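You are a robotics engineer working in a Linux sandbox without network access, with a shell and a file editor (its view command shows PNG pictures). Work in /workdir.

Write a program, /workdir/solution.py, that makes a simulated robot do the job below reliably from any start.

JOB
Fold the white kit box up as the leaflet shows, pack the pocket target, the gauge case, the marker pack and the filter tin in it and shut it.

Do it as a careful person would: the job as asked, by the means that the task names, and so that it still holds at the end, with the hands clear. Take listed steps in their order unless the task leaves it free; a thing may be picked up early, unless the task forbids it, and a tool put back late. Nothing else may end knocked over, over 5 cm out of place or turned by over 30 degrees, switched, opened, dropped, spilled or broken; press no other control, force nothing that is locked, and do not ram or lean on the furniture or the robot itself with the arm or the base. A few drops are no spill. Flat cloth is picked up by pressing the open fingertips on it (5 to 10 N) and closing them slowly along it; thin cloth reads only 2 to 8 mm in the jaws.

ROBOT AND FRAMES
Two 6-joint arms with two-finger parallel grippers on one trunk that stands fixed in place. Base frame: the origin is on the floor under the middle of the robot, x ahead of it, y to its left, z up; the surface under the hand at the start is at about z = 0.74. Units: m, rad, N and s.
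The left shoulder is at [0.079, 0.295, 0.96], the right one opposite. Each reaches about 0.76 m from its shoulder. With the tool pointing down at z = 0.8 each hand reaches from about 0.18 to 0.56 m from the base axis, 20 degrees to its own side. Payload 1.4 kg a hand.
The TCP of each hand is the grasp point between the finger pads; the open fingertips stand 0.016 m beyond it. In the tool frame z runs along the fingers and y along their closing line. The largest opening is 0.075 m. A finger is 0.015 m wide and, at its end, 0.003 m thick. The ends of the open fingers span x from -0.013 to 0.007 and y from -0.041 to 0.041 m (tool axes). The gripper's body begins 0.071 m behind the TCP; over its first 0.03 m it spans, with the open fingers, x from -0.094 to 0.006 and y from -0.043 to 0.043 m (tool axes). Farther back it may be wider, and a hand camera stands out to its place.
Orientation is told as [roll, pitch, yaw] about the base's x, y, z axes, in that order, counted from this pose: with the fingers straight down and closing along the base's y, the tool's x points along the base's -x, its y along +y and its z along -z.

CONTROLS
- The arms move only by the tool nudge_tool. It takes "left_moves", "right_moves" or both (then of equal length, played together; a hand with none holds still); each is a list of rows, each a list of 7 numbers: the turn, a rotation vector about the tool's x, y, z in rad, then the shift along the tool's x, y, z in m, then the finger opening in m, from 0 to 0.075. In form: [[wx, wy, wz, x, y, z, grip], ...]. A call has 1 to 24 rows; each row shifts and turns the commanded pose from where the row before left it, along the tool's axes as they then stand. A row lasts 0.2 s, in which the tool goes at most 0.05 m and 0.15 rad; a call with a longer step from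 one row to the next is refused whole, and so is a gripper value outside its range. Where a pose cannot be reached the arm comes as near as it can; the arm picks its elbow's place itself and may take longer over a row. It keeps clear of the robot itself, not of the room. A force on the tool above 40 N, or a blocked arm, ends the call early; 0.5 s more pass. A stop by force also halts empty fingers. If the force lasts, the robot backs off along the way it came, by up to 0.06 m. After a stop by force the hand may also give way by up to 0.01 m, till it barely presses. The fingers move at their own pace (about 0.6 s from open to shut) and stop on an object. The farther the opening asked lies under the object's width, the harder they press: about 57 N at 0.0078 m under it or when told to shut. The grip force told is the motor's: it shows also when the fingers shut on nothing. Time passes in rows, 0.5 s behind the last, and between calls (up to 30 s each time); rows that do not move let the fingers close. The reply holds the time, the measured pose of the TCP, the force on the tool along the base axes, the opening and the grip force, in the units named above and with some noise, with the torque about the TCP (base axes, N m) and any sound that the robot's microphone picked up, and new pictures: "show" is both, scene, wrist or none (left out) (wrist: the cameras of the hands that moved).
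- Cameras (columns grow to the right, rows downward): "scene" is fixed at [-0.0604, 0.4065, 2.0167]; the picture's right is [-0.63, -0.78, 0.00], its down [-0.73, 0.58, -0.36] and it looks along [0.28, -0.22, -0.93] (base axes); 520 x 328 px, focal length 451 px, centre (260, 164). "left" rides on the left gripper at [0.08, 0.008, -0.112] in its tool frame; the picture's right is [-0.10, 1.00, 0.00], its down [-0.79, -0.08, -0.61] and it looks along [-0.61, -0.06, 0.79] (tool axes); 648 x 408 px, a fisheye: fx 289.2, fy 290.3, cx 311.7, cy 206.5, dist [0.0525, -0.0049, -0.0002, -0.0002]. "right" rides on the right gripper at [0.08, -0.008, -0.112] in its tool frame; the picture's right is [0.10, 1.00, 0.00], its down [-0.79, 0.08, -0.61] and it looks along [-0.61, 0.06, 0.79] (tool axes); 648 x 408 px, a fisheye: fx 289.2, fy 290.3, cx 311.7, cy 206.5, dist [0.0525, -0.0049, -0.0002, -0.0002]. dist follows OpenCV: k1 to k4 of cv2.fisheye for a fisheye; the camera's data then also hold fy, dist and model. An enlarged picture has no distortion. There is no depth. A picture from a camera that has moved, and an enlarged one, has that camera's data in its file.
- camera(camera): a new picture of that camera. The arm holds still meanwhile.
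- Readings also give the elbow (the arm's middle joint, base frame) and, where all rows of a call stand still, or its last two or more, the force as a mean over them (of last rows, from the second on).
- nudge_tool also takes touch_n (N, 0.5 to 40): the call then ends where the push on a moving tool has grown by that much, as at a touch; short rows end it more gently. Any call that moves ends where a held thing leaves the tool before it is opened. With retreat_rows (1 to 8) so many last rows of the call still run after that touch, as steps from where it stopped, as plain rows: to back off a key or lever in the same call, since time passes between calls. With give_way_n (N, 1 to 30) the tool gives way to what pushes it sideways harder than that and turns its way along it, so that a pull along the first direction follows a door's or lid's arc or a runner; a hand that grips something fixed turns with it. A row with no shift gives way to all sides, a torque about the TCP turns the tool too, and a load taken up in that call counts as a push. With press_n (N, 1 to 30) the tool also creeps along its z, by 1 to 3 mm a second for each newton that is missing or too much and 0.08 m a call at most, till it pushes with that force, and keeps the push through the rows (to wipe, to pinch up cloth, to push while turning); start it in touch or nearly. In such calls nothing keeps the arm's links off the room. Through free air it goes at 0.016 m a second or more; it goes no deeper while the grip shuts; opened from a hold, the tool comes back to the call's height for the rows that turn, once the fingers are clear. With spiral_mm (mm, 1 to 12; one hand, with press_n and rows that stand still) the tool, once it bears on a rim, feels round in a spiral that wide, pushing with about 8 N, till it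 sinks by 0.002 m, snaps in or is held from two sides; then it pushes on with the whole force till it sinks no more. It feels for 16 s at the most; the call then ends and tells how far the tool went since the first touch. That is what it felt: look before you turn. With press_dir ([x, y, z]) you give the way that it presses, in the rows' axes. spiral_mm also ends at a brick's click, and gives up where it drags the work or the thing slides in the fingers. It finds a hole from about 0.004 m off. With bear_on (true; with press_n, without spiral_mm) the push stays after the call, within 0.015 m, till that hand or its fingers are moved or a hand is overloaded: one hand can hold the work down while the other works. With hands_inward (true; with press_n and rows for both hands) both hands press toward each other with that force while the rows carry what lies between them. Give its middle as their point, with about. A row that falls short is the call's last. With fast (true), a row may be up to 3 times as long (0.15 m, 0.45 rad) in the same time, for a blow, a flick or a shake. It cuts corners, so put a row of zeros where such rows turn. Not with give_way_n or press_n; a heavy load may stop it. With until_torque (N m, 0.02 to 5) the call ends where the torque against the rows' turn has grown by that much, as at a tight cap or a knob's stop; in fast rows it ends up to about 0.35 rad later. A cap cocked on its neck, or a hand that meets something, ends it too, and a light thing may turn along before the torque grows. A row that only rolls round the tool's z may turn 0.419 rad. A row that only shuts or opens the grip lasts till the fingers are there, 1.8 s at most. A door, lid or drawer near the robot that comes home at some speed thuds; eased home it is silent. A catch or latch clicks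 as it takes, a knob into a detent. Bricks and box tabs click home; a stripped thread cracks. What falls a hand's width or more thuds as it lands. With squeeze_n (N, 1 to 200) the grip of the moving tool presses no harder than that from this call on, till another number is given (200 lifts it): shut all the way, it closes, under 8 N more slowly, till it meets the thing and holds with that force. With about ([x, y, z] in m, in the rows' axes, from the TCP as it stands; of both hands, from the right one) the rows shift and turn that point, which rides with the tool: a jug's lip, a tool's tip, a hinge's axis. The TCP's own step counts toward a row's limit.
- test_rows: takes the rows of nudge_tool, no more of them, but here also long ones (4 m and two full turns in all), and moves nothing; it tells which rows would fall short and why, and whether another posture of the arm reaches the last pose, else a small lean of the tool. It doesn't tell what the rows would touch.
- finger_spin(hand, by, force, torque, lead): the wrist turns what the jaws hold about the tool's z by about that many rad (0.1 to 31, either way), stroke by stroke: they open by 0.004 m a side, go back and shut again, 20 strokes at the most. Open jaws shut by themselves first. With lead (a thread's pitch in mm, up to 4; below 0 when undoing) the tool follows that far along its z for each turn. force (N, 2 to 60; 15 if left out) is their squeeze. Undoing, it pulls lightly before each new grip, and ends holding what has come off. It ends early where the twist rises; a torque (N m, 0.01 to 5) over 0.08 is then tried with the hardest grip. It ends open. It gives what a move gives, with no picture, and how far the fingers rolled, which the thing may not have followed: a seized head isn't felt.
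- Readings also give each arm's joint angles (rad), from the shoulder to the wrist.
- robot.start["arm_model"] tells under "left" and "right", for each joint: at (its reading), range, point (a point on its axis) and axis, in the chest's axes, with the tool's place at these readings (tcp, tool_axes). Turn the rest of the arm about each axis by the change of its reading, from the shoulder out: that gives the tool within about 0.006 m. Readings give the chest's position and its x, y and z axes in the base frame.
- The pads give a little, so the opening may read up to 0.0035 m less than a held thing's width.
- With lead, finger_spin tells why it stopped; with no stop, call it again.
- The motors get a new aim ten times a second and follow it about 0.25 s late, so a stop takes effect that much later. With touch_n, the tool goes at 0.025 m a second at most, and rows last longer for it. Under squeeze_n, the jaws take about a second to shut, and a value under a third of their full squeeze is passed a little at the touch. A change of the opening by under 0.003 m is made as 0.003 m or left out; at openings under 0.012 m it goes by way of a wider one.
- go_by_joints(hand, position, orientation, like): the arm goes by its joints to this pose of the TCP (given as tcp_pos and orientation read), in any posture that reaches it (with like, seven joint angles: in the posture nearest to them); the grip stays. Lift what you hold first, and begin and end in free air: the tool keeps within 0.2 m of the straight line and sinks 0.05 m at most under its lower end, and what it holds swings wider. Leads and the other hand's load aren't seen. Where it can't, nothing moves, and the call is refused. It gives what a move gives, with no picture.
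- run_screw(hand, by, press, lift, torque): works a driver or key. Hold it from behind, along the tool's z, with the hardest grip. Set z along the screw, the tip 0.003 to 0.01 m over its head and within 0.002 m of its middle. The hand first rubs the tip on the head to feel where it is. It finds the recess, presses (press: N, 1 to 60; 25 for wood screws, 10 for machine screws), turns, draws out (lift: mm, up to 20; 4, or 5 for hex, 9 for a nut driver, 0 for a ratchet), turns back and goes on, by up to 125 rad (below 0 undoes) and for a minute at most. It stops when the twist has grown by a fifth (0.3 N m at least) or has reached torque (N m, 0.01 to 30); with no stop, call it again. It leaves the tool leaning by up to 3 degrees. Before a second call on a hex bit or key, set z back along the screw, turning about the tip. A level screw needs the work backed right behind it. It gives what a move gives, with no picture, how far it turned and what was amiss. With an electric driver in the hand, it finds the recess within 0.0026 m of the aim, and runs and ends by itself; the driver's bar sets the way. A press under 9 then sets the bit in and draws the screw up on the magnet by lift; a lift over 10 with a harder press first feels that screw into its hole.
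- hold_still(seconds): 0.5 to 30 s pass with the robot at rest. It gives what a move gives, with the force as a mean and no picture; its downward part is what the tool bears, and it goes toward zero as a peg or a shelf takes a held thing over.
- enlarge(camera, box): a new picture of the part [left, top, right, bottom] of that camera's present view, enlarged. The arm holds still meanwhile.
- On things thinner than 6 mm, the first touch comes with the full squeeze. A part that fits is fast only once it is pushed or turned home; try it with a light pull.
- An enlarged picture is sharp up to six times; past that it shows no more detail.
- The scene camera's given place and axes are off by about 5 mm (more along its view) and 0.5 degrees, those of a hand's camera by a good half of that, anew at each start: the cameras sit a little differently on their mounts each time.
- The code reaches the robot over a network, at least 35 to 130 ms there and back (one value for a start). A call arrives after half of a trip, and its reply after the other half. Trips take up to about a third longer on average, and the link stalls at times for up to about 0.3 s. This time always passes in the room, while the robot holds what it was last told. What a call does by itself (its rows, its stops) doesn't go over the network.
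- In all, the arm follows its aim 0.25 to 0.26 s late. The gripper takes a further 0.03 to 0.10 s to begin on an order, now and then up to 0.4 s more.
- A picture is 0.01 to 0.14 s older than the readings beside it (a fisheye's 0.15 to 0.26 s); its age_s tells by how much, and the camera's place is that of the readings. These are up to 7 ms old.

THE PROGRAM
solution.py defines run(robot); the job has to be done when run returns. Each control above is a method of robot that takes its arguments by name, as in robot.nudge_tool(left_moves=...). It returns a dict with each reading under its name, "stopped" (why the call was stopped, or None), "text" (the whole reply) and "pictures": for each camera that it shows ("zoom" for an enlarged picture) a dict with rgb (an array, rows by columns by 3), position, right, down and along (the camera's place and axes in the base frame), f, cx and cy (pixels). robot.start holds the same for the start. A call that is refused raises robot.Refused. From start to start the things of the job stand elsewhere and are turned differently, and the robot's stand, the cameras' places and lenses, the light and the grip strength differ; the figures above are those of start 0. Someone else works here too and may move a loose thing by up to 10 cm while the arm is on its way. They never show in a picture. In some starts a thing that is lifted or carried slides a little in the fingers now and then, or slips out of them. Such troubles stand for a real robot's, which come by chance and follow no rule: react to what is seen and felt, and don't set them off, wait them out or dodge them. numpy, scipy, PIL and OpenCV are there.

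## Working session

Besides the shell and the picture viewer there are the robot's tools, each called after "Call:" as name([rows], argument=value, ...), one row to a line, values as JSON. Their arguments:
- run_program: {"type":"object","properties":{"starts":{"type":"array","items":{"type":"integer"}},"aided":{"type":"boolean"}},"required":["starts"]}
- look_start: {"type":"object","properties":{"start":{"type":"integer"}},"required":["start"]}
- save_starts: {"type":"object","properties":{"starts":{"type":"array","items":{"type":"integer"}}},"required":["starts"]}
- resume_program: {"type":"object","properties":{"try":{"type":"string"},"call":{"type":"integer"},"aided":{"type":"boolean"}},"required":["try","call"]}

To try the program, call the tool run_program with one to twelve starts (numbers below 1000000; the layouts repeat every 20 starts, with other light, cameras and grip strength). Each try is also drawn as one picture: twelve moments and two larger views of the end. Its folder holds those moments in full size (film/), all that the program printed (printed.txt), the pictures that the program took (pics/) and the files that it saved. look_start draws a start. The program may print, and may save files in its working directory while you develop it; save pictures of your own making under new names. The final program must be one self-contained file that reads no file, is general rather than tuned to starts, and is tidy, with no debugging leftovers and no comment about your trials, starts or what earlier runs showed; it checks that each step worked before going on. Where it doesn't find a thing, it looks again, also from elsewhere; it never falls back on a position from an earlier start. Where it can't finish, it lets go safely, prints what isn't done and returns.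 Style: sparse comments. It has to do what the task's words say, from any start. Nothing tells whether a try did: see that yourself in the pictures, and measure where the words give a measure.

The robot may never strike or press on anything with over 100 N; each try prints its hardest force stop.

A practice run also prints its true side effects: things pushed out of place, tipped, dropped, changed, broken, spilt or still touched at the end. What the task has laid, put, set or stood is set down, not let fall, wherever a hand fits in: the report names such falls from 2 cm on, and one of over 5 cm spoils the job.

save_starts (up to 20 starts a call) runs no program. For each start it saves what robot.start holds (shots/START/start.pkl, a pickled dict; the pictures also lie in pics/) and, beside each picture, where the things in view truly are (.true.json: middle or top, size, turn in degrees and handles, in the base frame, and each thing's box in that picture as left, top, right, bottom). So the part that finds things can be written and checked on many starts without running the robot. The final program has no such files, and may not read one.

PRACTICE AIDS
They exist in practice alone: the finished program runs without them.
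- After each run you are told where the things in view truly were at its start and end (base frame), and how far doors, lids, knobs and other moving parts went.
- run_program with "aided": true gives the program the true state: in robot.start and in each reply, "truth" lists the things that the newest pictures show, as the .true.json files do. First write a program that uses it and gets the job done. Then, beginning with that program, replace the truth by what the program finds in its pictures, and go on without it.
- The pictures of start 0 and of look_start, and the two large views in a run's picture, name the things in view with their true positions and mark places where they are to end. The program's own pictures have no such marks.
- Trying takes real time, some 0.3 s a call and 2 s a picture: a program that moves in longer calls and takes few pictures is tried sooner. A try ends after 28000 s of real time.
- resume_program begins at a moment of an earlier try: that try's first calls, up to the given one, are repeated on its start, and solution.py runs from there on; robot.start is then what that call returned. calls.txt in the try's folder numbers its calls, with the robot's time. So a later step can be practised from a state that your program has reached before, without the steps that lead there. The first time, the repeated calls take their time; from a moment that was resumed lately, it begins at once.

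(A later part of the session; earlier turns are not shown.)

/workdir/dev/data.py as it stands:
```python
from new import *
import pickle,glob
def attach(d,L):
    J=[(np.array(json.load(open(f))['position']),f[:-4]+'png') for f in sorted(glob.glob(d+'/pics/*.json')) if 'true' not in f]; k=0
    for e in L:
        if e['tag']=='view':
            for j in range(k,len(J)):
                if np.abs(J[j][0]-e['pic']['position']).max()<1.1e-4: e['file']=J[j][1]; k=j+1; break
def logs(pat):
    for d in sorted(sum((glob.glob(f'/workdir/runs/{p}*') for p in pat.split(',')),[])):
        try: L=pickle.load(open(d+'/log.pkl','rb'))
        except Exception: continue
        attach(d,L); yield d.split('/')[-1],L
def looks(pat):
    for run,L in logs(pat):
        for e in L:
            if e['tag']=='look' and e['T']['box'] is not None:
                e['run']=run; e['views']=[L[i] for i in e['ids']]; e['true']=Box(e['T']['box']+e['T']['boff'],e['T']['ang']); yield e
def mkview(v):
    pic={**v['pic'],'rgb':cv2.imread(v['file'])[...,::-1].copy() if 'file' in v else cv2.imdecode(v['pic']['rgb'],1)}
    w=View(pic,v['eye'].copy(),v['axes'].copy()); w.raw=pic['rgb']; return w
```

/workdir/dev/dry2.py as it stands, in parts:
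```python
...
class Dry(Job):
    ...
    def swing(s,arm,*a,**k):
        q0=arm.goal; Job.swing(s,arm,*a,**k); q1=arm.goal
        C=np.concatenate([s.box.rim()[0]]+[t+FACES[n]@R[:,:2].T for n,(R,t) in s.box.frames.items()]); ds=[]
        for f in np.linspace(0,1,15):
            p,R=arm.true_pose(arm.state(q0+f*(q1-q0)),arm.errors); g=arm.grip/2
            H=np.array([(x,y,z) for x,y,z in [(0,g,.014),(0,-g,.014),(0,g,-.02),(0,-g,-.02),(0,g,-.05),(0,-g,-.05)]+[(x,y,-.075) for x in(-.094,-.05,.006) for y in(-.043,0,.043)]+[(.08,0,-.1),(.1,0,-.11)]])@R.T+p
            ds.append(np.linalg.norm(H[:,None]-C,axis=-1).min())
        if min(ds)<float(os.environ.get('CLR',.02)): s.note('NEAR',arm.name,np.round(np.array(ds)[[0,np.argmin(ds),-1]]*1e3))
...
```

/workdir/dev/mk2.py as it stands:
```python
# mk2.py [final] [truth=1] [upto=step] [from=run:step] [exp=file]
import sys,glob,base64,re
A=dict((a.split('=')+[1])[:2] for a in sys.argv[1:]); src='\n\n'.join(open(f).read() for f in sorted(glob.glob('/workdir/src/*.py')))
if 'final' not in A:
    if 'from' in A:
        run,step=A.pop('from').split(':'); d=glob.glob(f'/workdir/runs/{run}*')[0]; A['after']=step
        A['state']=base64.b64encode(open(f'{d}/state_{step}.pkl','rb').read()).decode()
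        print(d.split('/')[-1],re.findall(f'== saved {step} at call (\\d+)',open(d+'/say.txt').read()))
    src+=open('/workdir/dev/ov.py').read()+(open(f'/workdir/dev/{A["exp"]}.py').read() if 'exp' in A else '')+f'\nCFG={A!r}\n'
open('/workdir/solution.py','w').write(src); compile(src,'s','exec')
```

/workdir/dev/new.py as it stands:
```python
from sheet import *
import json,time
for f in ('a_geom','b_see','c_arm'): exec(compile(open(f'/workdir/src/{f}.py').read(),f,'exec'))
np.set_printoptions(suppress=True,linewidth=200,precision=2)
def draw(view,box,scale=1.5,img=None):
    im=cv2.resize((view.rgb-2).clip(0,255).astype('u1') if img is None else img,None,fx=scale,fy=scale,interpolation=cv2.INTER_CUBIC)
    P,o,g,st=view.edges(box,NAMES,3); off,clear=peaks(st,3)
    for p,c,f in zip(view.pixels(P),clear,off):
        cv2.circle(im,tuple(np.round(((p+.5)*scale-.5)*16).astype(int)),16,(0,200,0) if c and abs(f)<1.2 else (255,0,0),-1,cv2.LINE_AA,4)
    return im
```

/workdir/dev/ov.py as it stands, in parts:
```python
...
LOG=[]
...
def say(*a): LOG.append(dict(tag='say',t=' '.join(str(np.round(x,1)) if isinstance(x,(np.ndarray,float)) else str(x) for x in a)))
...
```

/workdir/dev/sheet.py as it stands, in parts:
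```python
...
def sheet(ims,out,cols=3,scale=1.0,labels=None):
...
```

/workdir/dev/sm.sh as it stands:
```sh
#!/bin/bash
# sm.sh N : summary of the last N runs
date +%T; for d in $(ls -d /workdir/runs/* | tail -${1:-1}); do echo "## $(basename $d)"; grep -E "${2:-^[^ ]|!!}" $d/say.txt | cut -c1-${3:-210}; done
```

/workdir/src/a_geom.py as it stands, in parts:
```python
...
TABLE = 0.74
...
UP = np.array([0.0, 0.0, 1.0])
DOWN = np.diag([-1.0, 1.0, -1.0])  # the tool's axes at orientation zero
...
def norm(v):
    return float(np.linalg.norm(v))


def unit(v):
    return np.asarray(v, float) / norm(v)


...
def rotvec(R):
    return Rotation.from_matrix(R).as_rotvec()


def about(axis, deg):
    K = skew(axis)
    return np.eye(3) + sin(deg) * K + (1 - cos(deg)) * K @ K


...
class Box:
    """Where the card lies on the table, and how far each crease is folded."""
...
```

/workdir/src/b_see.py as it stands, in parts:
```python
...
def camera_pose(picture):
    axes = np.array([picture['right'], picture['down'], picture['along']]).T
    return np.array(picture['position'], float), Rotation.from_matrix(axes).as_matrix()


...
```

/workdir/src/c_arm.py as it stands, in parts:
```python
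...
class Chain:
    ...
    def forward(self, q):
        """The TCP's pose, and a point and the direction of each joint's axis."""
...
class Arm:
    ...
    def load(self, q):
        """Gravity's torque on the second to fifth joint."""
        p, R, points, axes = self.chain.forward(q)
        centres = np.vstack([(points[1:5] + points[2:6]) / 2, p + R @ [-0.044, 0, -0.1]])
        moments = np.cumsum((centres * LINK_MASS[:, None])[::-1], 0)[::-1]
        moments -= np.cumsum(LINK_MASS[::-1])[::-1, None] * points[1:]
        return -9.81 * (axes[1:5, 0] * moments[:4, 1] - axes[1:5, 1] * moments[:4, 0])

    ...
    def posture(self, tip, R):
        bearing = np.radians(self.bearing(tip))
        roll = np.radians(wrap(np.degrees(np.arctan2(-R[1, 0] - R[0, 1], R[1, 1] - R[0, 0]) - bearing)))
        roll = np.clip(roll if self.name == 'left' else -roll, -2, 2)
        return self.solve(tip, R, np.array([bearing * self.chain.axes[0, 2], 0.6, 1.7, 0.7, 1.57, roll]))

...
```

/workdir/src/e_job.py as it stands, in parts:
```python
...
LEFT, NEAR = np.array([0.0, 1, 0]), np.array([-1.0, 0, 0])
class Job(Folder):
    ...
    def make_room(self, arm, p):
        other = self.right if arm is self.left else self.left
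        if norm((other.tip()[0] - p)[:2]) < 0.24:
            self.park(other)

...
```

```bash
cd /workdir/dev; python3 br.py 104
```

```text
08:50:22
## 104_start50
  survey@24 edge 240.0 boff [-5.9 -1.2 -0.3]
  sides@178  leve
     FAULT 33 sides stopped in row 2 (left hand): the force on the tool passed its limit at 40 N  ['side', 'pinch', 'lever', 'line']
     leve 51:sideL=11; leve leve
     FAULT 69 sides stopped in row 6 (left hand): the force on the tool passed its limit at 40 N  ['side', 'pinch', 'lever', 'line']
     leve take carr flat
     FAULT 97 sides stopped in row 6 (left hand): the arm was blocked (hand on something outside) ['side', 'flatten', 'line', 'play']
     103:sideL=77; crus 116:sideL=94; carr 128:sideL=91; leve 140:sideR=19; take flat 154:sideR=76; crus 166:sideR=90; carr
  ears@239  swin 197:fearL=89; swin 210:fearR=88; swin 226:bearR=89; swin 239:bearL=89;
  front_wall@310  leve 254:inner=10<<fearL+16>>; leve 266:inner=17<<fearL+16>>; take rais 282:front=46 inner=41 sideL=84; roll seat CLICK@301 306:inner=100 sideL=90;
  turn_round@327  carr
    leve 342:wingR=4; leve leve 366:wingR=17; take 376:wingR=34; take flat 391:wingR=75; take flat 405:wingR=81; carr take flat take flat 448:wingR=86; take flat
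     END FAILED 459 Unfinished('a wing does not stand') ['lid_creases', 'repeat', 'repeat']
    
## 104_start45
  survey@24 edge 245.0 boff [-6.  -6.9 -0.7]
  sides@127  leve
     FAULT 32 sides stopped in row 2 (left hand): the force on the tool passed its limit at 40 N  ['side', 'pinch', 'lever', 'line']
     leve 50:sideR=17; take 60:sideR=29; take carr flat 77:sideR=87; leve 89:sideL=12; leve 101:sideL=20; take flat 115:sideL=86; carr
  ears@188  swin 146:fearL=89; swin 159:fearR=89; swin 175:bearR=89; swin 188:bearL=89;
  front_wall@258  leve 203:inner=9<<fearL+16>>; leve 215:<<fearL+15>>; take rais 231:front=47 inner=40 sideL=82; roll seat CLICK@250 254:front=90 inner=99 sideR=90 sideL=90<<sideL+8>>;
  turn_round@275  carr
    leve 290:wingR=18; take 300:wingR=34; take flat 313:wingR=87; take flat take flat 341:wingR=84; carr take flat take flat take flat carr
     END FAILED 410 Unfinished('a wing does not stand') ['lid_creases', 'repeat', 'repeat']
    
## 104_start52
  survey@24 edge 150.0 boff [-1.  -5.2 -0.5]
  sides@120  leve 39:sideL=19; take carr flat 56:sideL=85; crus 69:sideL=96; carr 81:sideL=91; leve 93:sideR=19<<[4 -3 -0]>>; take flat 107:sideR=84; crus 120:sideR=96;
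  ears@181  126:<<[4 -2 -1]>>; swin 139:fearL=89; swin 152:sideR=90 fearR=89; 155:<<[4 -3 -1]>>; swin 168:bearR=89; swin 181:bearL=89;
  front_wall@252  leve 196:inner=10<<[4 -2 -1]fearL+8>>; leve 208:inner=16<<[4 -2 -1]fearL+8>>; take rais 226:front=46 inner=43 sideL=88<<[4 -3 -1]>>; roll seat CLICK@244 248:inner=91;
  turn_round@269  carr
  lid_creases@368  leve 284:wingR=19; take 294:wingR=14; leve 306:wingR=20; take flat 319:wingR=98; leve 331:wingL=19; take flat 344:wingL=96; leve 356:flap=22; take over 368:flap=68;
  back_wall@393  lift 393:back=39;
    394 pocketERR [-7 2 -1] 0; 397 pocketERR [-6 2 -1] 0; 398 pocketERR [-6 3 -1] 0;
     FAULT 399 pack right hand out of reach, approached as far as the arm can: row 1 (row 1: the arm would meet the robot's body; short by 0.007 m and 0.0 rad) ['put', 'line', 'play', 'play']
     403 pocketERR [-7 3 -1] 0; 406 pocketERR [-6 2 -1] 0; 407 pocketERR [-6 2 -1] 0;
     FAULT 408 pack right hand out of reach, approached as far as the arm can: row 1 (row 1: the arm would meet the robot's body; short by 0.006 m and 0.0 rad) ['put', 'line', 'play', 'play']
     412 pocketERR [-7 3 -1] 0; 415 pocketERR [-6 2 -1] 0; 416 pocketERR [-6 2 -1] 0;
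     FAULT 417 pack right hand out of reach, approached as far as the arm can: row 1 (row 1: the arm would meet the robot's body; short by 0.006 m and 0.0 rad) ['put', 'line', 'play', 'play']
     421 pocketERR [-7 3 -1] 0; 424 pocketERR [-7 2 -1] 0; 425 pocketERR [-6 2 -1] 0;
     FAULT 426 pack right hand out of reach, approached as far as the arm can: row 1 (row 1: the arm would meet the robot's body; short by 0.005 m and 0.0 rad) ['put', 'line', 'play', 'play']
     430 pocketERR [-7 3 -1] 0; 433 pocketERR [-6 2 -1] 0; 434 pocketERR [-6 2 -1] 0;
     FAULT 435 pack right hand out of reach, approached as far as the arm can: row 1 (row 1: the arm would meet the robot's body; short by 0.005 m and 0.0 rad) ['put', 'line', 'play', 'play']
     439 pocketERR [-7 3 -1] 0; 442 pocketERR [-6 2 -1] 0; 443 pocketERR [-6 2 -1] 0;
     FAULT 444 pack right hand out of reach, approached as far as the arm can: row 1 (row 1: the arm would meet the robot's body; short by 0.006 m and 0.0 rad) ['put', 'line', 'play', 'play']
     448 pocketERR [-7 3 -1] 0; 451 pocketERR [-6 2 -1] 0; 452 pocketERR [-6 2 -1] 0;
     FAULT 453 pack right hand out of reach, approached as far as the arm can: row 1 (row 1: the arm would meet the robot's body; short by 0.006 m and 0.0 rad) ['put', 'line', 'play', 'play']
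     457 pocketERR [-7 3 -1] 0; 460 pocketERR [-6 2 -1] 0; 461 pocketERR [-6 2 -1] 0;
     FAULT 462 pack right hand out of reach, approached as far as the arm can: row 1 (row 1: the arm would meet the robot's body; short by 0.006 m and 0.0 rad) ['put', 'line', 'play', 'play']
    
     END FAILED 464 Unfinished('the pocket target is not in the box') ['pack', 'repeat', 'repeat']
    
## 104_start66
  survey@24 edge 300.0 boff [ 1.5 -1.8 -0.8]
  sides@141  leve
     FAULT 32 sides stopped in row 2 (left hand): the force on the tool passed its limit at 40 N  ['side', 'pinch', 'lever', 'line']
     leve
     FAULT 43 sides stopped in row 2 (left hand): the force on the tool passed its limit at 40 N  ['side', 'pinch', 'lever', 'line']
     leve 61:sideR=19; take carr flat 78:sideR=85; leve 90:sideL=8; leve 102:sideL=19; take flat 116:sideL=85; crus 129:sideL=94; carr 141:sideL=90;
  ears@202  swin 160:fearL=88; swin 173:fearR=89; swin 189:bearR=89; swin 202:bearL=89;
  front_wall@278  leve 217:inner=11<<fearL+13>>; take 227:inner=23<<fearL+13>>; take rais 245:front=43 inner=44 sideL=86; roll seat CLICK@269 274:front=91 inner=99 sideL=91;
  turn_round@295  281:sideR=90; carr
  lid_creases@374  leve 310:wingR=14; take flat 323:wingR=98; leve 335:wingL=22; take flat 348:wingL=94; leve 360:flap=20; take over 374:flap=68;
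  back_wall@399  lift 399:back=41;
  pack@447  415 gauge ERR [-6 2 -1] 0; 416 gauge ERR [-8 2 -1] 0; 439 filterERR [-6 1 -1] 0; 440 filterERR [-9 3 -1] 0;
  shut@488  lowe 486:back=87 lid=97<<[-1 5 -0]>>;
  END ok wingR=95 lid=95 flap=85 top=80 inner=99
```

```bash
cd /workdir/runs; cat > ../dev/r.sh <<'E'
#!/bin/bash
# r.sh RUN a b [R]
awk "(\$1+0>=$2 && \$1+0<=$3)" /workdir/runs/$1*/say.txt | grep -vE "view.swing|swing   $" | if [ -z "$4" ]; then sed -E 's/ R\[[^]]*\] e\[[^]]*\] F\[[^]]*\] w\[[^]]*\] o[0-9.\/]*//'; else cat; fi | sed -E 's/^  ([0-9]+) [a-z_]+\./\1 /; s/!! stopped in (row [0-9]+).*/!! \1/; s/-0([] ])/0\1/g' | cut -c1-170; echo
E
chmod +x ../dev/r.sh; r=../dev/r.sh; $r 104_start45 280 338;  $r 104_start45 29 33; $r 104_start66 29 33;  $r 104_start66 40 44; $r 104_start50 30 34; $r 104_start50 64 70
```

```text
280 swing L[95 230 69] e[-1 0 -3] F[0 0 1] w[0 0 0] o65.0/0   
281 lever L[98 231 4] e[-2 1 -2] F[0 0 2] w[0 0 0] o65.0/0   
282 lever L[93 229 -3] e[-7 -1 -4] F[-3 0 -22] w[0 1 0] o64.7/0   
283 lever L[93 228 -2] e[-4 -2 -4] F[-4 0 -22] w[-1 1 0] o60.1/15   
284 lever L[82 227 10] e[-8 -3 -6] F[-2 1 -12] w[-1 1 0] o34.0/0 wingR=19  
285 lever L[72 227 4] e[-11 0 -7] F[-2 0 -12] w[-1 2 0] o10.2/0   
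286 lever L[91 230 15] e[4 2 3] F[-1 -1 -1] w[0 -1 0] o43.6/0   
287 lever L[86 227 81] e[-1 -1 -1] F[0 0 0] w[0 0 0] o43.6/0   
292 swing L[120 229 52] e[-1 -1 -4] F[0 0 0] w[0 0 0] o42.6/0   
293 take L[109 229 6] e[-2 -1 -3] F[0 0 1] w[0 0 0] o42.6/0   
294 take L[112 229 11] e[0 -1 5] F[0 0 -5] w[0 0 0] o16.5/10 wingR=30  
295 take L[97 229 28] e[10 -1 1] F[0 0 -2] w[0 -2 0] o6.3/17 wingR=73  
296 let_go L[88 231 26] e[1 1 0] F[-1 0 1] w[0 -1 0] o50.2/0 BOX[386 76 3] wingR=35  
297 let_go L[86 232 77] e[-1 2 1] F[0 0 0] w[0 0 0] o50.2/0   
302 swing L[117 230 59] e[0 0 -2] F[0 0 -1] w[0 0 0] o38.0/0   
303 take L[107 230 12] e[-1 0 -2] F[0 0 -1] w[0 0 0] o38.0/0   
304 take L[106 229 15] e[-3 -1 3] F[1 0 -5] w[0 1 1] o13.2/10 wingR=46  
305 take L[94 229 24] e[7 -1 -3] F[0 0 -2] w[-1 -1 1] o4.6/8 wingR=84  
306 flatten L[67 228 13] e[-3 -2 -4] F[-3 0 -7] w[-1 1 0] o2.0/54 wingR=138  
307 flatten L[61 228 8] e[-4 -2 -4] F[-4 0 -6] w[-1 1 0] o10.9/4 wingR=149  
308 flatten L[56 229 6] e[-4 -1 -6] F[-2 0 -7] w[0 1 0] o22.8/2 wingR=156  
309 flatten L[83 230 23] e[-2 0 -1] F[0 0 1] w[0 0 0] o33.0/0 BOX[383 75 4] wingR=86  
310 flatten L[85 230 64] e[0 0 0] F[0 0 0] w[0 0 0] o33.0/0   
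315 swing L[91 230 73] e[0 0 -3] F[0 0 1] w[0 0 0] o25.7/0   
316 take L[90 229 27] e[0 -1 -2] F[0 0 0] w[0 0 0] o25.7/0   
317 take L[87 229 21] e[-4 -1 -5] F[0 0 -1] w[0 1 0] o2.0/54 BOX[368 79 1] wingR=89  
318 take L[86 228 21] e[-1 -2 -6] F[-1 0 0] w[-1 0 0] o2.0/54   
319 flatten L[65 228 13] e[-5 -2 -4] F[-1 1 -9] w[-2 1 0] o2.0/54 BOX[370 77 3] wingR=138  
320 flatten L[60 229 7] e[-5 -1 -5] F[-3 0 -7] w[-1 1 0] o12.9/2 wingR=147  
321 flatten L[57 228 6] e[-3 -2 -6] F[-2 0 -8] w[0 0 0] o24.1/2   
322 wait   
323 flatten L[82 230 22] e[-3 0 -2] F[0 0 0] w[0 0 0] o34.3/0 BOX[368 76 5] wingR=86  
324 flatten L[84 230 64] e[-1 0 0] F[0 0 1] w[0 0 0] o34.3/0   
329 swing L[90 230 73] e[0 0 -3] F[0 0 2] w[0 0 0] o25.1/0   
330 take L[90 229 26] e[-1 -1 -2] F[0 0 1] w[0 0 0] o25.1/0   
331 take L[88 228 20] e[-2 -2 -6] F[0 0 -1] w[0 1 0] o2.0/55 BOX[352 81 1] wingR=90  
332 take L[84 228 21] e[-3 -2 -6] F[0 0 0] w[0 1 0] o2.0/54 BOX[348 81 1]  
333 flatten L[64 230 13] e[-6 0 -4] F[1 1 -10] w[-2 1 1] o2.0/54 BOX[349 78 3] wingR=138  
334 flatten L[59 229 8] e[-6 -1 -4] F[-1 0 -10] w[-1 1 1] o12.9/1 wingR=145  
335 flatten L[60 229 6] e[-1 -1 -6] F[-3 0 -8] w[0 0 0] o24.8/2 wingR=124  
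336 wait wingR=120  
337 flatten L[81 229 21] e[-4 -1 -2] F[0 0 2] w[0 1 0] o34.0/0 BOX[346 75 6] wingR=83  
338 flatten L[84 228 65] e[-1 -2 1] F[0 0 0] w[0 0 0] o34.0/0   

29 swing L[104 -9 72] e[-1 1 0] F[0 0 -1] w[0 0 0] o74.6/0   
30 lever L[109 -10 5] e[0 0 0] F[0 0 1] w[0 0 0] o74.6/0   
31 lever L[111 -7 -2] e[2 3 -3] F[-3 0 -24] w[1 -1 -1] o74.6/0   
32 lever L[110 -11 3] e[0 0 0] F[0 0 0] w[0 0 0] o71.6/0   !! row 2
33 set_grip L[109 -10 3] e[0 1 0] F[0 0 0] w[0 0 0] o74.6/0   

29 swing L[103 35 72] e[-2 0 0] F[0 0 -1] w[0 0 0] o74.8/0   
30 lever L[108 36 5] e[0 1 0] F[0 0 -1] w[0 0 0] o74.8/0   
31 lever L[112 41 -3] e[4 6 -4] F[-3 0 -23] w[1 -1 -1] o74.5/0   
32 lever L[111 35 3] e[0 0 0] F[0 0 0] w[0 0 0] o70.3/0   !! row 2
33 set_grip L[109 37 3] e[-2 2 -1] F[0 0 1] w[1 1 0] o75.0/0   

40 swing L[104 36 71] e[-1 1 0] F[0 0 -1] w[0 0 0] o75.0/0   
41 lever L[109 36 5] e[1 1 -1] F[0 0 0] w[0 0 0] o75.0/0   
42 lever L[113 41 -3] e[5 6 -4] F[-3 0 -22] w[1 -1 -1] o75.0/0   
43 lever L[112 36 3] e[0 0 0] F[0 0 0] w[0 0 0] o70.8/0 BOX[521 228 141]  !! row 2
44 set_grip L[111 38 2] e[-1 2 -1] F[0 0 1] w[0 0 0] o74.8/0   

30 lever L[-107 -9 3] e[1 1 -2] F[0 0 -1] w[0 0 0] o75.0/0   
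31 lever L[-102 -9 -5] e[7 1 -6] F[3 -1 -16] w[0 -1 0] o74.9/0   
32 lever L[-102 -8 -2] e[3 2 -4] F[3 -1 -15] w[0 0 0] o66.7/15   
33 lever L[-108 -6 5] e[0 1 0] F[0 0 0] w[0 0 0] o63.6/0   !! row 2
34 set_grip L[-105 -6 5] e[3 0 0] F[0 0 0] w[0 -1 0] o74.7/0   

65 swing L[-104 -9 70] e[1 1 -2] F[0 0 -1] w[0 0 0] o74.5/0   
66 lever L[-104 -10 2] e[4 0 -4] F[0 0 3] w[0 0 0] o74.5/0   
67 lever L[-101 -10 -4] e[7 0 -5] F[2 0 -18] w[0 -1 -1] o74.3/0   
68 lever L[-101 -10 -3] e[3 0 -4] F[3 0 -16] w[0 0 -1] o63.5/9 sideL=12  
69 lever L[-108 -11 13] e[0 -1 0] F[0 0 0] w[0 0 0] o49.0/0 BOX[419 120 172]  !! row 6
70 set_grip L[-108 -11 15] e[-1 -1 2] F[-1 1 -2] w[0 0 0] o69.0/0   
```

```bash
cd /workdir/dev; cat > t31.py <<'E'
from data import *
import collections
S=collections.defaultdict(list)
for run,L in logs(sys.argv[1]):
    for e in L:
        if e['tag']=='look' and 'got' in e and e['T']['box'] is not None:
            t=Box(e['T']['box'],e['T']['ang']); b=Box(*e['got'])
            for n in ' '.join(e['args'][0]).split():
                if 'ear' in n and abs(t[n]-88)>10: continue
                if t[n]>3: S[n,t[n]>45].append((t[n],b[n]-t[n]))
for k,v in sorted(S.items()):
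    v=np.array(v); print(k,len(v),f'mean {v[:,1].mean():.1f} sd {v[:,1].std():.1f} min {v[:,1].min():.0f} max {v[:,1].max():.0f}')
E
./py t31.py 101,102,103,104; cat x_body.py; ./r.sh 104_start52 286 292;  ./r.sh 104_start52 308 316; ./r.sh 104_start52 397 400 R
```

```text
('back', False) 9 mean 1.2 sd 0.9 min -1 max 3
('back', True) 4 mean -3.1 sd 0.3 min -3 max -3
('bearL', True) 7 mean 1.0 sd 0.1 min 1 max 1
('bearR', True) 7 mean 0.7 sd 0.2 min 0 max 1
('fearL', True) 7 mean 0.5 sd 0.1 min 0 max 1
('fearR', True) 7 mean 0.5 sd 0.1 min 0 max 1
('flap', False) 5 mean 0.4 sd 0.4 min -0 max 1
('flap', True) 14 mean 0.0 sd 5.2 min -19 max 2
('front', False) 5 mean 0.7 sd 0.6 min -0 max 1
('front', True) 9 mean 0.4 sd 0.5 min -0 max 1
('lid', True) 4 mean 2.2 sd 0.9 min 1 max 3
('roll', False) 13 mean -1.0 sd 2.2 min -6 max 2
('roll', True) 14 mean -1.4 sd 6.6 min -25 max 2
('sideL', False) 12 mean 0.1 sd 0.2 min -0 max 0
('sideL', True) 39 mean 0.9 sd 0.2 min 0 max 1
('sideR', False) 9 mean -0.5 sd 0.2 min -1 max -0
('sideR', True) 53 mean 1.0 sd 0.3 min 0 max 2
('wingL', False) 5 mean 0.3 sd 0.8 min -1 max 1
('wingL', True) 5 mean 1.7 sd 0.1 min 2 max 2
('wingR', False) 17 mean -0.1 sd 0.5 min -1 max 1
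('wingR', True) 17 mean 1.0 sd 0.2 min 1 max 1
def main(s):
    a=s.left; s.swing(a,np.array([.33,.33,.86]),DOWN)
    def test(p,R):
        q,e=a.posture(p,R)
        if e>.0005: return '-'
        P,Q=a.chain.forward(q)[:2]; p0,R0=a.command
        t=s.robot.test_rows(left_moves=[[*map(float,rotvec(R0.T@Q)),*map(float,R0.T@(P-p0)),.05]])['text']
        return 'B' if 'body' in t else 'o' if 'every row' in t else 'X'
    for cam,name in ((LEFT,'+y'),(-LEFT,'-y')):
        for y in (.15,.33,.42):
            out=[]
            for lean in (-40,0,12,25):
                out.append(f'{lean}:'+''.join(test(np.array([x,y,.75]),tool([sin(lean),0,-cos(lean)],cam)) for x in np.arange(.19,.32,.02)))
            say(name,y,*out)
    for y in (.05,.15,.33,.45):
        say('near',y,*[f'{z}:'+''.join(test(np.array([x,y,z]),DOWN) for x in np.arange(.19,.32,.02)) for z in (.76,.79,.85)])
286 swing L[116 232 53] e[-1 2 -2] F[0 0 0] w[0 0 0] o45.7/0   
287 take L[119 229 19] e[10 -1 11] F[-1 1 -3] w[0 -2 0] o45.7/0   
288 take L[121 227 16] e[11 -3 10] F[0 1 -4] w[-1 -3 0] o17.2/0   
289 take L[90 228 19] e[3 -2 -8] F[0 0 0] w[-1 -1 0] o0.0/36 wingR=14  
290 let_go L[86 230 23] e[-1 0 -4] F[-1 0 3] w[0 0 0] o49.6/0   
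291 let_go L[87 232 75] e[0 2 -1] F[0 0 1] w[0 0 0] o49.6/0   

308 swing L[116 232 54] e[-4 2 -2] F[0 -1 4] w[0 0 0] o43.0/0   
309 take L[107 231 8] e[-3 1 -2] F[0 0 0] w[0 0 0] o43.0/0   
310 take L[111 229 10] e[0 -1 4] F[0 1 -5] w[0 0 1] o17.2/12 wingR=27  
311 take L[86 229 31] e[-1 -1 4] F[2 1 -5] w[0 0 2] o2.0/50 wingR=89  
312 flatten L[60 230 19] e[-5 0 -2] F[0 1 -10] w[-1 1 0] o2.0/50 BOX[379 81 3] wingR=139  
313 flatten L[48 229 7] e[-12 -1 -10] F[-2 0 -7] w[-1 3 0] o10.0/1 wingR=165  
314 flatten L[48 229 5] e[-8 -1 -11] F[-3 -1 -5] w[-1 2 0] o19.4/1 wingR=170  
315 flatten L[84 228 30] e[-1 -2 -1] F[0 0 0] w[0 0 0] o32.6/0 wingR=96  
316 flatten L[84 229 70] e[0 -1 0] F[0 0 1] w[0 0 0] o32.6/0   

397 reach_for R[-104 -310 74] e[0 -2 1] F[0 0 -2] w[0 0 0] o60.0/0   
398 reach_for R[-103 -309 38] e[0 -2 2] F[1 0 -3] w[0 0 0] o60.0/0   
399 put R[-103 -309 38] e[0 -1 0] F[0 0 0] w[0 0 0] o60.0/0   !! right hand out of reach, approached as far as the arm can: row 1 (row 1: the arm would meet the robot's b
400 set_grip R[-104 -309 37] e[-1 -1 -2] F[0 0 2] w[0 0 0] o75.0/0   
```

```bash
cd /workdir/dev; cat > t32.py <<'E'
# t32.py RUN n1,n2 : views at these calls, and the room map
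from data import *
ims=[]
for run,L in logs(sys.argv[1]):
    for e in L:
        if e['tag']=='view' and str(e['n']) in sys.argv[2].split(','): ims.append(mkview(e).raw)
        if e['tag']=='map' and len(sys.argv)>3:
            m=np.clip(e['room']/.06*255,0,255).astype('u1'); m=cv2.resize(np.dstack([m]*3)[::-1,::-1],None,fx=2.4,fy=2.4,interpolation=0); M=np.zeros((408,648,3),'u1'); M[:m.shape[0],:m.shape[1]]=m[:408,:648]; ims.append(M)
sheet(ims,'/tmp/a.png',2)
E
./py t32.py 104_start52 282,283,284 map; grep -E "^look (272|284|294)" ../runs/104_start52/say.txt
```

```text
look 272 lid_creases.tuck [387 79 0]  0.8s ERR [-0 -1 -0] top-5 inner+5
look 284 lid_creases.tuck [385 79 1] wingR=19 0.8s ERR [-1 -1 0] front+3 top-5 inner+5
look 294 lid_creases.tuck [386 79 1] wingR=14 0.8s ERR [-0 -1 0] front+3 top-5 inner+5
```

View /tmp/a.png

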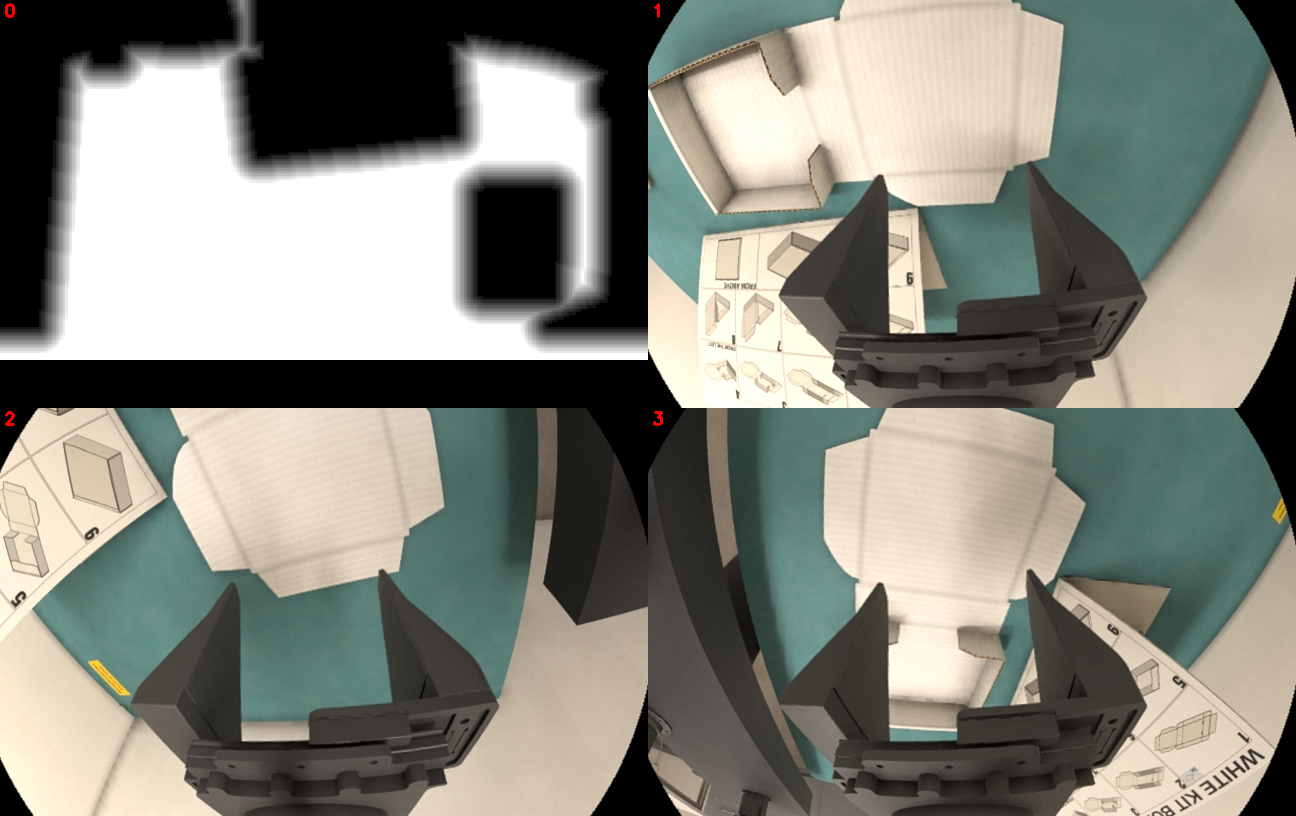

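```bash
cd /workdir/dev; ./py - <<'E' 2>/dev/null || true
E
cat > t33.py <<'E'
from data import *
import glob
f=glob.glob('/workdir/shots/12/pics/*scene*.png')[0]; im=cv2.imread(f)[...,::-1]
sheet([cv2.resize(im,None,fx=2.4,fy=2.4,interpolation=cv2.INTER_CUBIC)],'/tmp/a.png',1); print(f)
E
./py t33.py
cat > xb2.py <<'E'
def main(s):
    for a,Ys in ((s.right,(-.36,-.3,-.23,-.16,-.08,.05)),(s.left,(.1,.22,.33))):
        s.make_room(a,np.array([.33,0,0])); s.swing(a,np.array([.33,-.2 if a is s.right else .25,.88]),DOWN)
        def test(p,R):
            q,e=a.posture(p,R)
            if e>.0005: return None
            P,Q=a.chain.forward(q)[:2]; p0,R0=a.command
            t=s.robot.test_rows(**{a.name+'_moves':[[*map(float,rotvec(R0.T@Q)),*map(float,R0.T@(P-p0)),.05]]})['text']
            LOG.append(dict(tag='body',arm=a.name,q=q,P=P,Q=Q,text=t)); return 'body' in t
        for y in Ys:
            out=[]
            for lean,spin in ((0,0),(12,0),(25,0),(0,70),(0,-70),(20,70),(20,-70)):
                lo,hi=.17,.36
                for _ in range(5):
                    x=(lo+hi)/2; r=test(np.array([x,y,.746]),about(LEFT,-lean)@about(UP,spin)@DOWN)
                    if r is None or r: lo,why=x,r
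                    else: hi=x
                out.append(f'{lean}/{spin}:{hi*1e3:.0f}{"B" if why else "j"}')
            say(a.name,y,*out)
E
python3 mk2.py exp=xb2 upto=survey
```

```text
/workdir/shots/12/pics/000_scene.png
```

View /tmp/a.png

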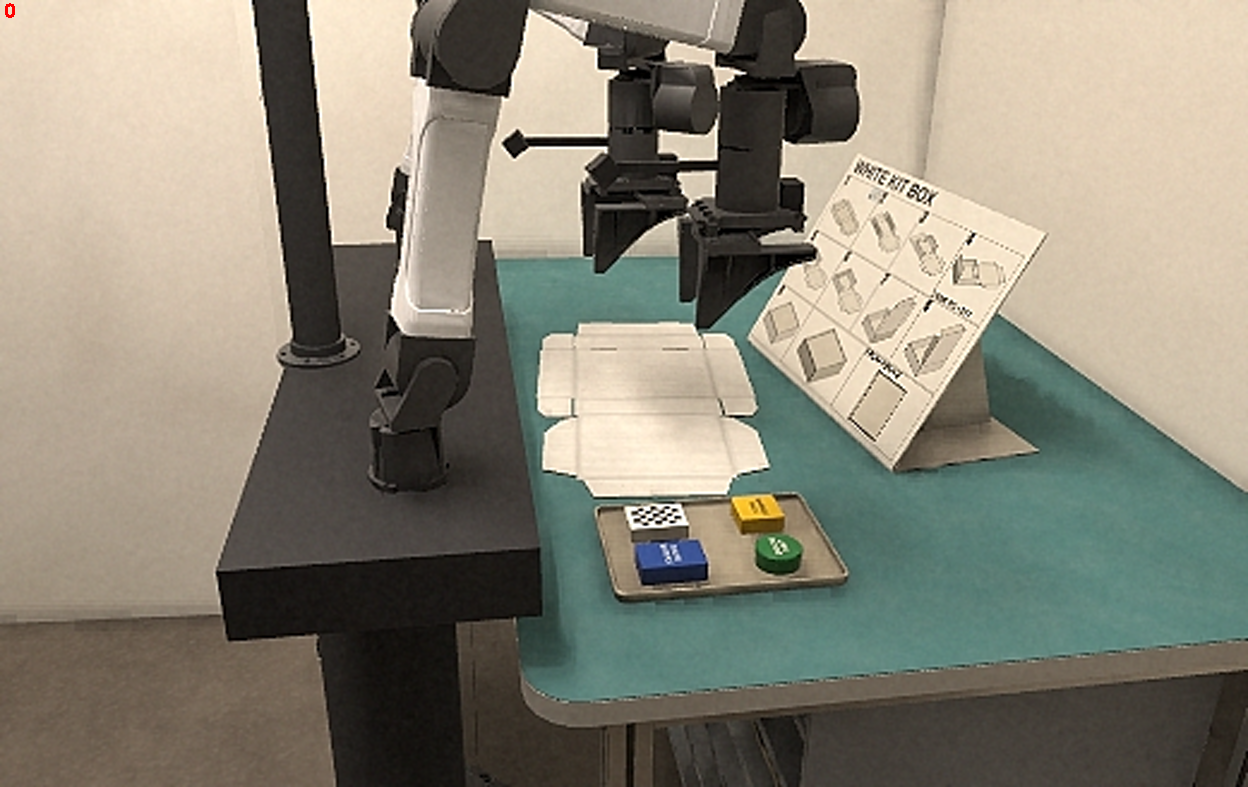

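Call:
run_program(starts=[52], aided=true)

```text
start 52: the program ran to its end; ended at 85 s after 322 calls; force stops 0; side effects: none; picture: runs/105_start52/film.png
truly, at the start (base frame, m): white kit box middle [0.35, 0.171, 0.741], turned 173.0 degrees; pocket target middle [0.293, -0.234, 0.752], turned -90.0 degrees; white kit box inside top [0.35, 0.169, 0.743], turned 173.0 degrees; gauge case middle [0.293, -0.31, 0.754], turned -90.0 degrees; marker pack middle [0.397, -0.234, 0.753], turned -90.0 degrees; filter tin middle [0.397, -0.31, 0.753], turned -90.0 degrees; kit goods tray middle [0.345, -0.272, 0.746], turned -90.0 degrees; white kit box back wall middle [0.337, 0.061, 0.741], turned to -0.0 degrees (shut 90.0, open 0.0); white kit box right back ear middle [0.222, 0.075, 0.741], turned to 0.0 degrees (shut 90.0, open 0.0); white kit box lid middle [0.325, -0.044, 0.741], turned to 0.0 degrees (shut 90.0, open 0.0); white kit box lid flap middle [0.313, -0.144, 0.741], turned to 0.0 degrees (shut 90.0, open 0.0); white kit box left back ear middle [0.452, 0.048, 0.741], turned to 0.0 degrees (shut 90.0, open 0.0); white kit box right side middle [0.235, 0.184, 0.741], turned to 0.0 degrees (shut 90.0, open 0.0); white kit box right lid wing middle [0.219, -0.035, 0.741], turned to 0.0 degrees (shut 90.0, open 0.0); white kit box left side middle [0.465, 0.157, 0.741], turned to 0.0 degrees (shut 90.0, open 0.0); white kit box left lid wing middle [0.429, -0.06, 0.741], turned to 0.0 degrees (shut 90.0, open 0.0)
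truly, at the end (base frame, m): white kit box middle [0.35, 0.171, 0.741], turned 173.0 degrees; pocket target middle [0.293, -0.234, 0.752], turned -90.0 degrees; white kit box inside top [0.35, 0.169, 0.743], turned 173.0 degrees; gauge case middle [0.293, -0.31, 0.754], turned -90.0 degrees; marker pack middle [0.397, -0.234, 0.753], turned -90.0 degrees; filter tin middle [0.397, -0.31, 0.753], turned -90.0 degrees; white kit box front wall middle [0.363, 0.281, 0.741], turned to -0.0 degrees (shut 90.0, open 0.0); white kit box wall top middle [0.366, 0.308, 0.741], turned to -0.0 degrees (shut 90.0, open 0.0); white kit box inner wall middle [0.369, 0.335, 0.741], turned to 0.0 degrees (shut 90.0, open 0.0); white kit box right front ear middle [0.248, 0.296, 0.741], turned to -0.0 degrees (shut 90.0, open 0.0); white kit box right side middle [0.235, 0.184, 0.741], turned to 0.0 degrees (shut 90.0, open 0.0); kit goods tray middle [0.345, -0.272, 0.746], turned -90.0 degrees; white kit box left front ear middle [0.478, 0.269, 0.741], turned to -0.0 degrees (shut 90.0, open 0.0); white kit box left side middle [0.465, 0.157, 0.741], turned to 0.0 degrees (shut 90.0, open 0.0); white kit box lid flap middle [0.313, -0.144, 0.741], turned to 0.0 degrees (shut 90.0, open 0.0); white kit box back wall middle [0.337, 0.061, 0.741], turned to -0.0 degrees (shut 90.0, open 0.0)
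truly, parts that move: white kit box back wall turns from 90 (shut) to 0 (open) degrees: -0 at the start, -0 to -0 on the way, -0 at the end; white kit box right back ear turns from 90 (shut) to 0 (open) degrees: 0 at the start, 0 to 0 on the way, 0 at the end; white kit box lid turns from 90 (shut) to 0 (open) degrees: 0 at the start, 0 to 0 on the way, 0 at the end; white kit box lid flap turns from 90 (shut) to 0 (open) degrees: 0 at the start, 0 to 0 on the way, 0 at the end; white kit box left back ear turns from 90 (shut) to 0 (open) degrees: 0 at the start, 0 to 0 on the way, 0 at the end; white kit box right side turns from 90 (shut) to 0 (open) degrees: 0 at the start, 0 to 0 on the way, 0 at the end; white kit box right lid wing turns from 90 (shut) to 0 (open) degrees: 0 at the start, 0 to 0 on the way, 0 at the end; white kit box left side turns from 90 (shut) to 0 (open) degrees: 0 at the start, 0 to 0 on the way, 0 at the end
```

```bash
cd /workdir/dev; ./sm.sh 1 '^(right|left)'; cat > t34.py <<'E'
from data import *
c=json.load(open('/workdir/shots/12/pics/000_scene.json')); eye,A=camera_pose(c)
ray=lambda u,v: A@np.array([(u/2.4-c['cx'])/c['f'],(v/2.4-c['cy'])/c['f'],1])
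on=lambda u,v: eye+ray(u,v)*(TABLE-eye[2])/ray(u,v)[2]
a,b=on(749,340),on(892,470); d=unit(b-a); print(a,b)
for p,(u,v) in ((a,(855,154)),(b,(1047,234))):
    r=ray(u,v); q=eye+r*((p-eye)@d)/(r@d); print(q,np.degrees(np.arctan2(q[2]-TABLE,norm((q-p)[:2]))))
# body model
for run,L in logs('105'):
    B=[e for e in L if e['tag']=='body']; y=np.array(['body' in e['text'] for e in B]); print(len(B),y.sum(),set(e['text'][:60] for e in B if 'body' not in e['text']))
    for e in B:
        if 'body' in e['text']: print(e['arm'][0],(e['P']*1e3).round(),e['Q'][:,2].round(1),e['Q'][:,0].round(1),e['q'].round(2),re.findall(r'short by [\d.]+',e['text']))
E
./py t34.py | (head -5; tail -n +6 | awk 'NR%4==0' | head -30)
```

```text
08:56:26
## 105_start52
right -0.4 0/0:194B 12/0:289B 25/0:312B 0/70:223B 0/-70:223B 20/70:241j 20/-70:265B
right -0.3 0/0:206B 12/0:289B 25/0:312B 0/70:223B 0/-70:223B 20/70:241B 20/-70:265B
right -0.2 0/0:200B 12/0:295B 25/0:312B 0/70:223B 0/-70:223B 20/70:247B 20/-70:265B
right -0.2 0/0:176B 12/0:289B 25/0:318B 0/70:229B 0/-70:223B 20/70:247B 20/-70:265B
right -0.1 0/0:176B 12/0:289B 25/0:318B 0/70:229B 0/-70:229B 20/70:253B 20/-70:265j
right 0.0 0/0:182B 12/0:289B 25/0:318B 0/70:235B 0/-70:330j 20/70:253B 20/-70:360j
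left 0.1 0/0:176j 12/0:289B 25/0:312B 0/70:223B 0/-70:223B 20/70:265B 20/-70:247B
left 0.2 0/0:194B 12/0:289B 25/0:312B 0/70:223B 0/-70:223B 20/70:265B 20/-70:247B
left 0.3 0/0:206B 12/0:289B 25/0:318B 0/70:229B 0/-70:229B 20/70:265B 20/-70:247B
[0.52 0.24 0.74] [ 0.57 -0.17  0.74]
[0.66 0.25 1.  ] 60.90530653177772
[ 0.72 -0.15  0.99] 59.32057632215098
292 126 {'every row is in reach'}
r [ 188. -362.  760.] [ 0.  0. -1.] [-1. -0. -0.] [-0.35  0.13  2.74  0.25  1.56 -0.38] ['short by 0.019']
l [265. 105. 761.] [ 0.2  0.  -1. ] [-1.   0.  -0.2] [0.76 0.41 2.3  0.3  1.75 0.73] ['short by 0.02']
l [287. 105. 760.] [ 0.4  0.  -0.9] [-0.9  0.  -0.4] [0.81 0.37 2.41 0.07 1.91 0.74] ['short by 0.04']
l [222. 103. 763.] [ 0.  0. -1.] [-0.3  0.9  0. ] [ 0.95  0.47  2.22  0.47  1.6  -0.29] ['short by 0.008']
l [241. 103. 763.] [ 0.4  0.  -0.9] [-0.3  0.9 -0.1] [ 1.07  0.4   2.38  0.2   1.91 -0.2 ] ['short by 0.003']
l [274. 227. 759.] [ 0.2  0.  -1. ] [-1.   0.  -0.2] [0.35 0.26 2.54 0.16 1.67 0.32] ['short by 0.008']
l [296. 227. 758.] [ 0.4  0.  -0.9] [-0.9  0.  -0.4] [ 0.37  0.21  2.68 -0.14  1.76  0.33] ['short by 0.023']
l [236. 226. 756.] [ 0.3  0.  -0.9] [-0.3 -0.9 -0.2] [ 0.28  0.02  2.98 -0.16  1.7   1.47] ['short by 0.024']
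l [239. 225. 761.] [ 0.3  0.  -0.9] [-0.3  0.9 -0.1] [ 0.74  0.15  2.8  -0.05  1.84 -0.53] ['short by 0.004']
l [271. 337. 759.] [ 0.2  0.  -1. ] [-1.   0.  -0.2] [-0.13  0.23  2.59  0.14  1.58 -0.15] ['short by 0.008']
l [211. 336. 759.] [-0.  0. -1.] [-0.4 -0.9 -0. ] [-0.39  0.19  2.69  0.3   1.61  0.81] ['short by 0.014']
l [207. 335. 755.] [ 0.3  0.  -1. ] [-0.3 -0.9 -0.1] [-0.58 -0.01  3.   -0.11  1.43  0.66] ['short by 0.041']
l [235. 336. 759.] [ 0.3  0.  -0.9] [-0.3  0.9 -0.1] [ 0.09 -0.    3.   -0.18  1.64 -1.16] ['short by 0.009']
```

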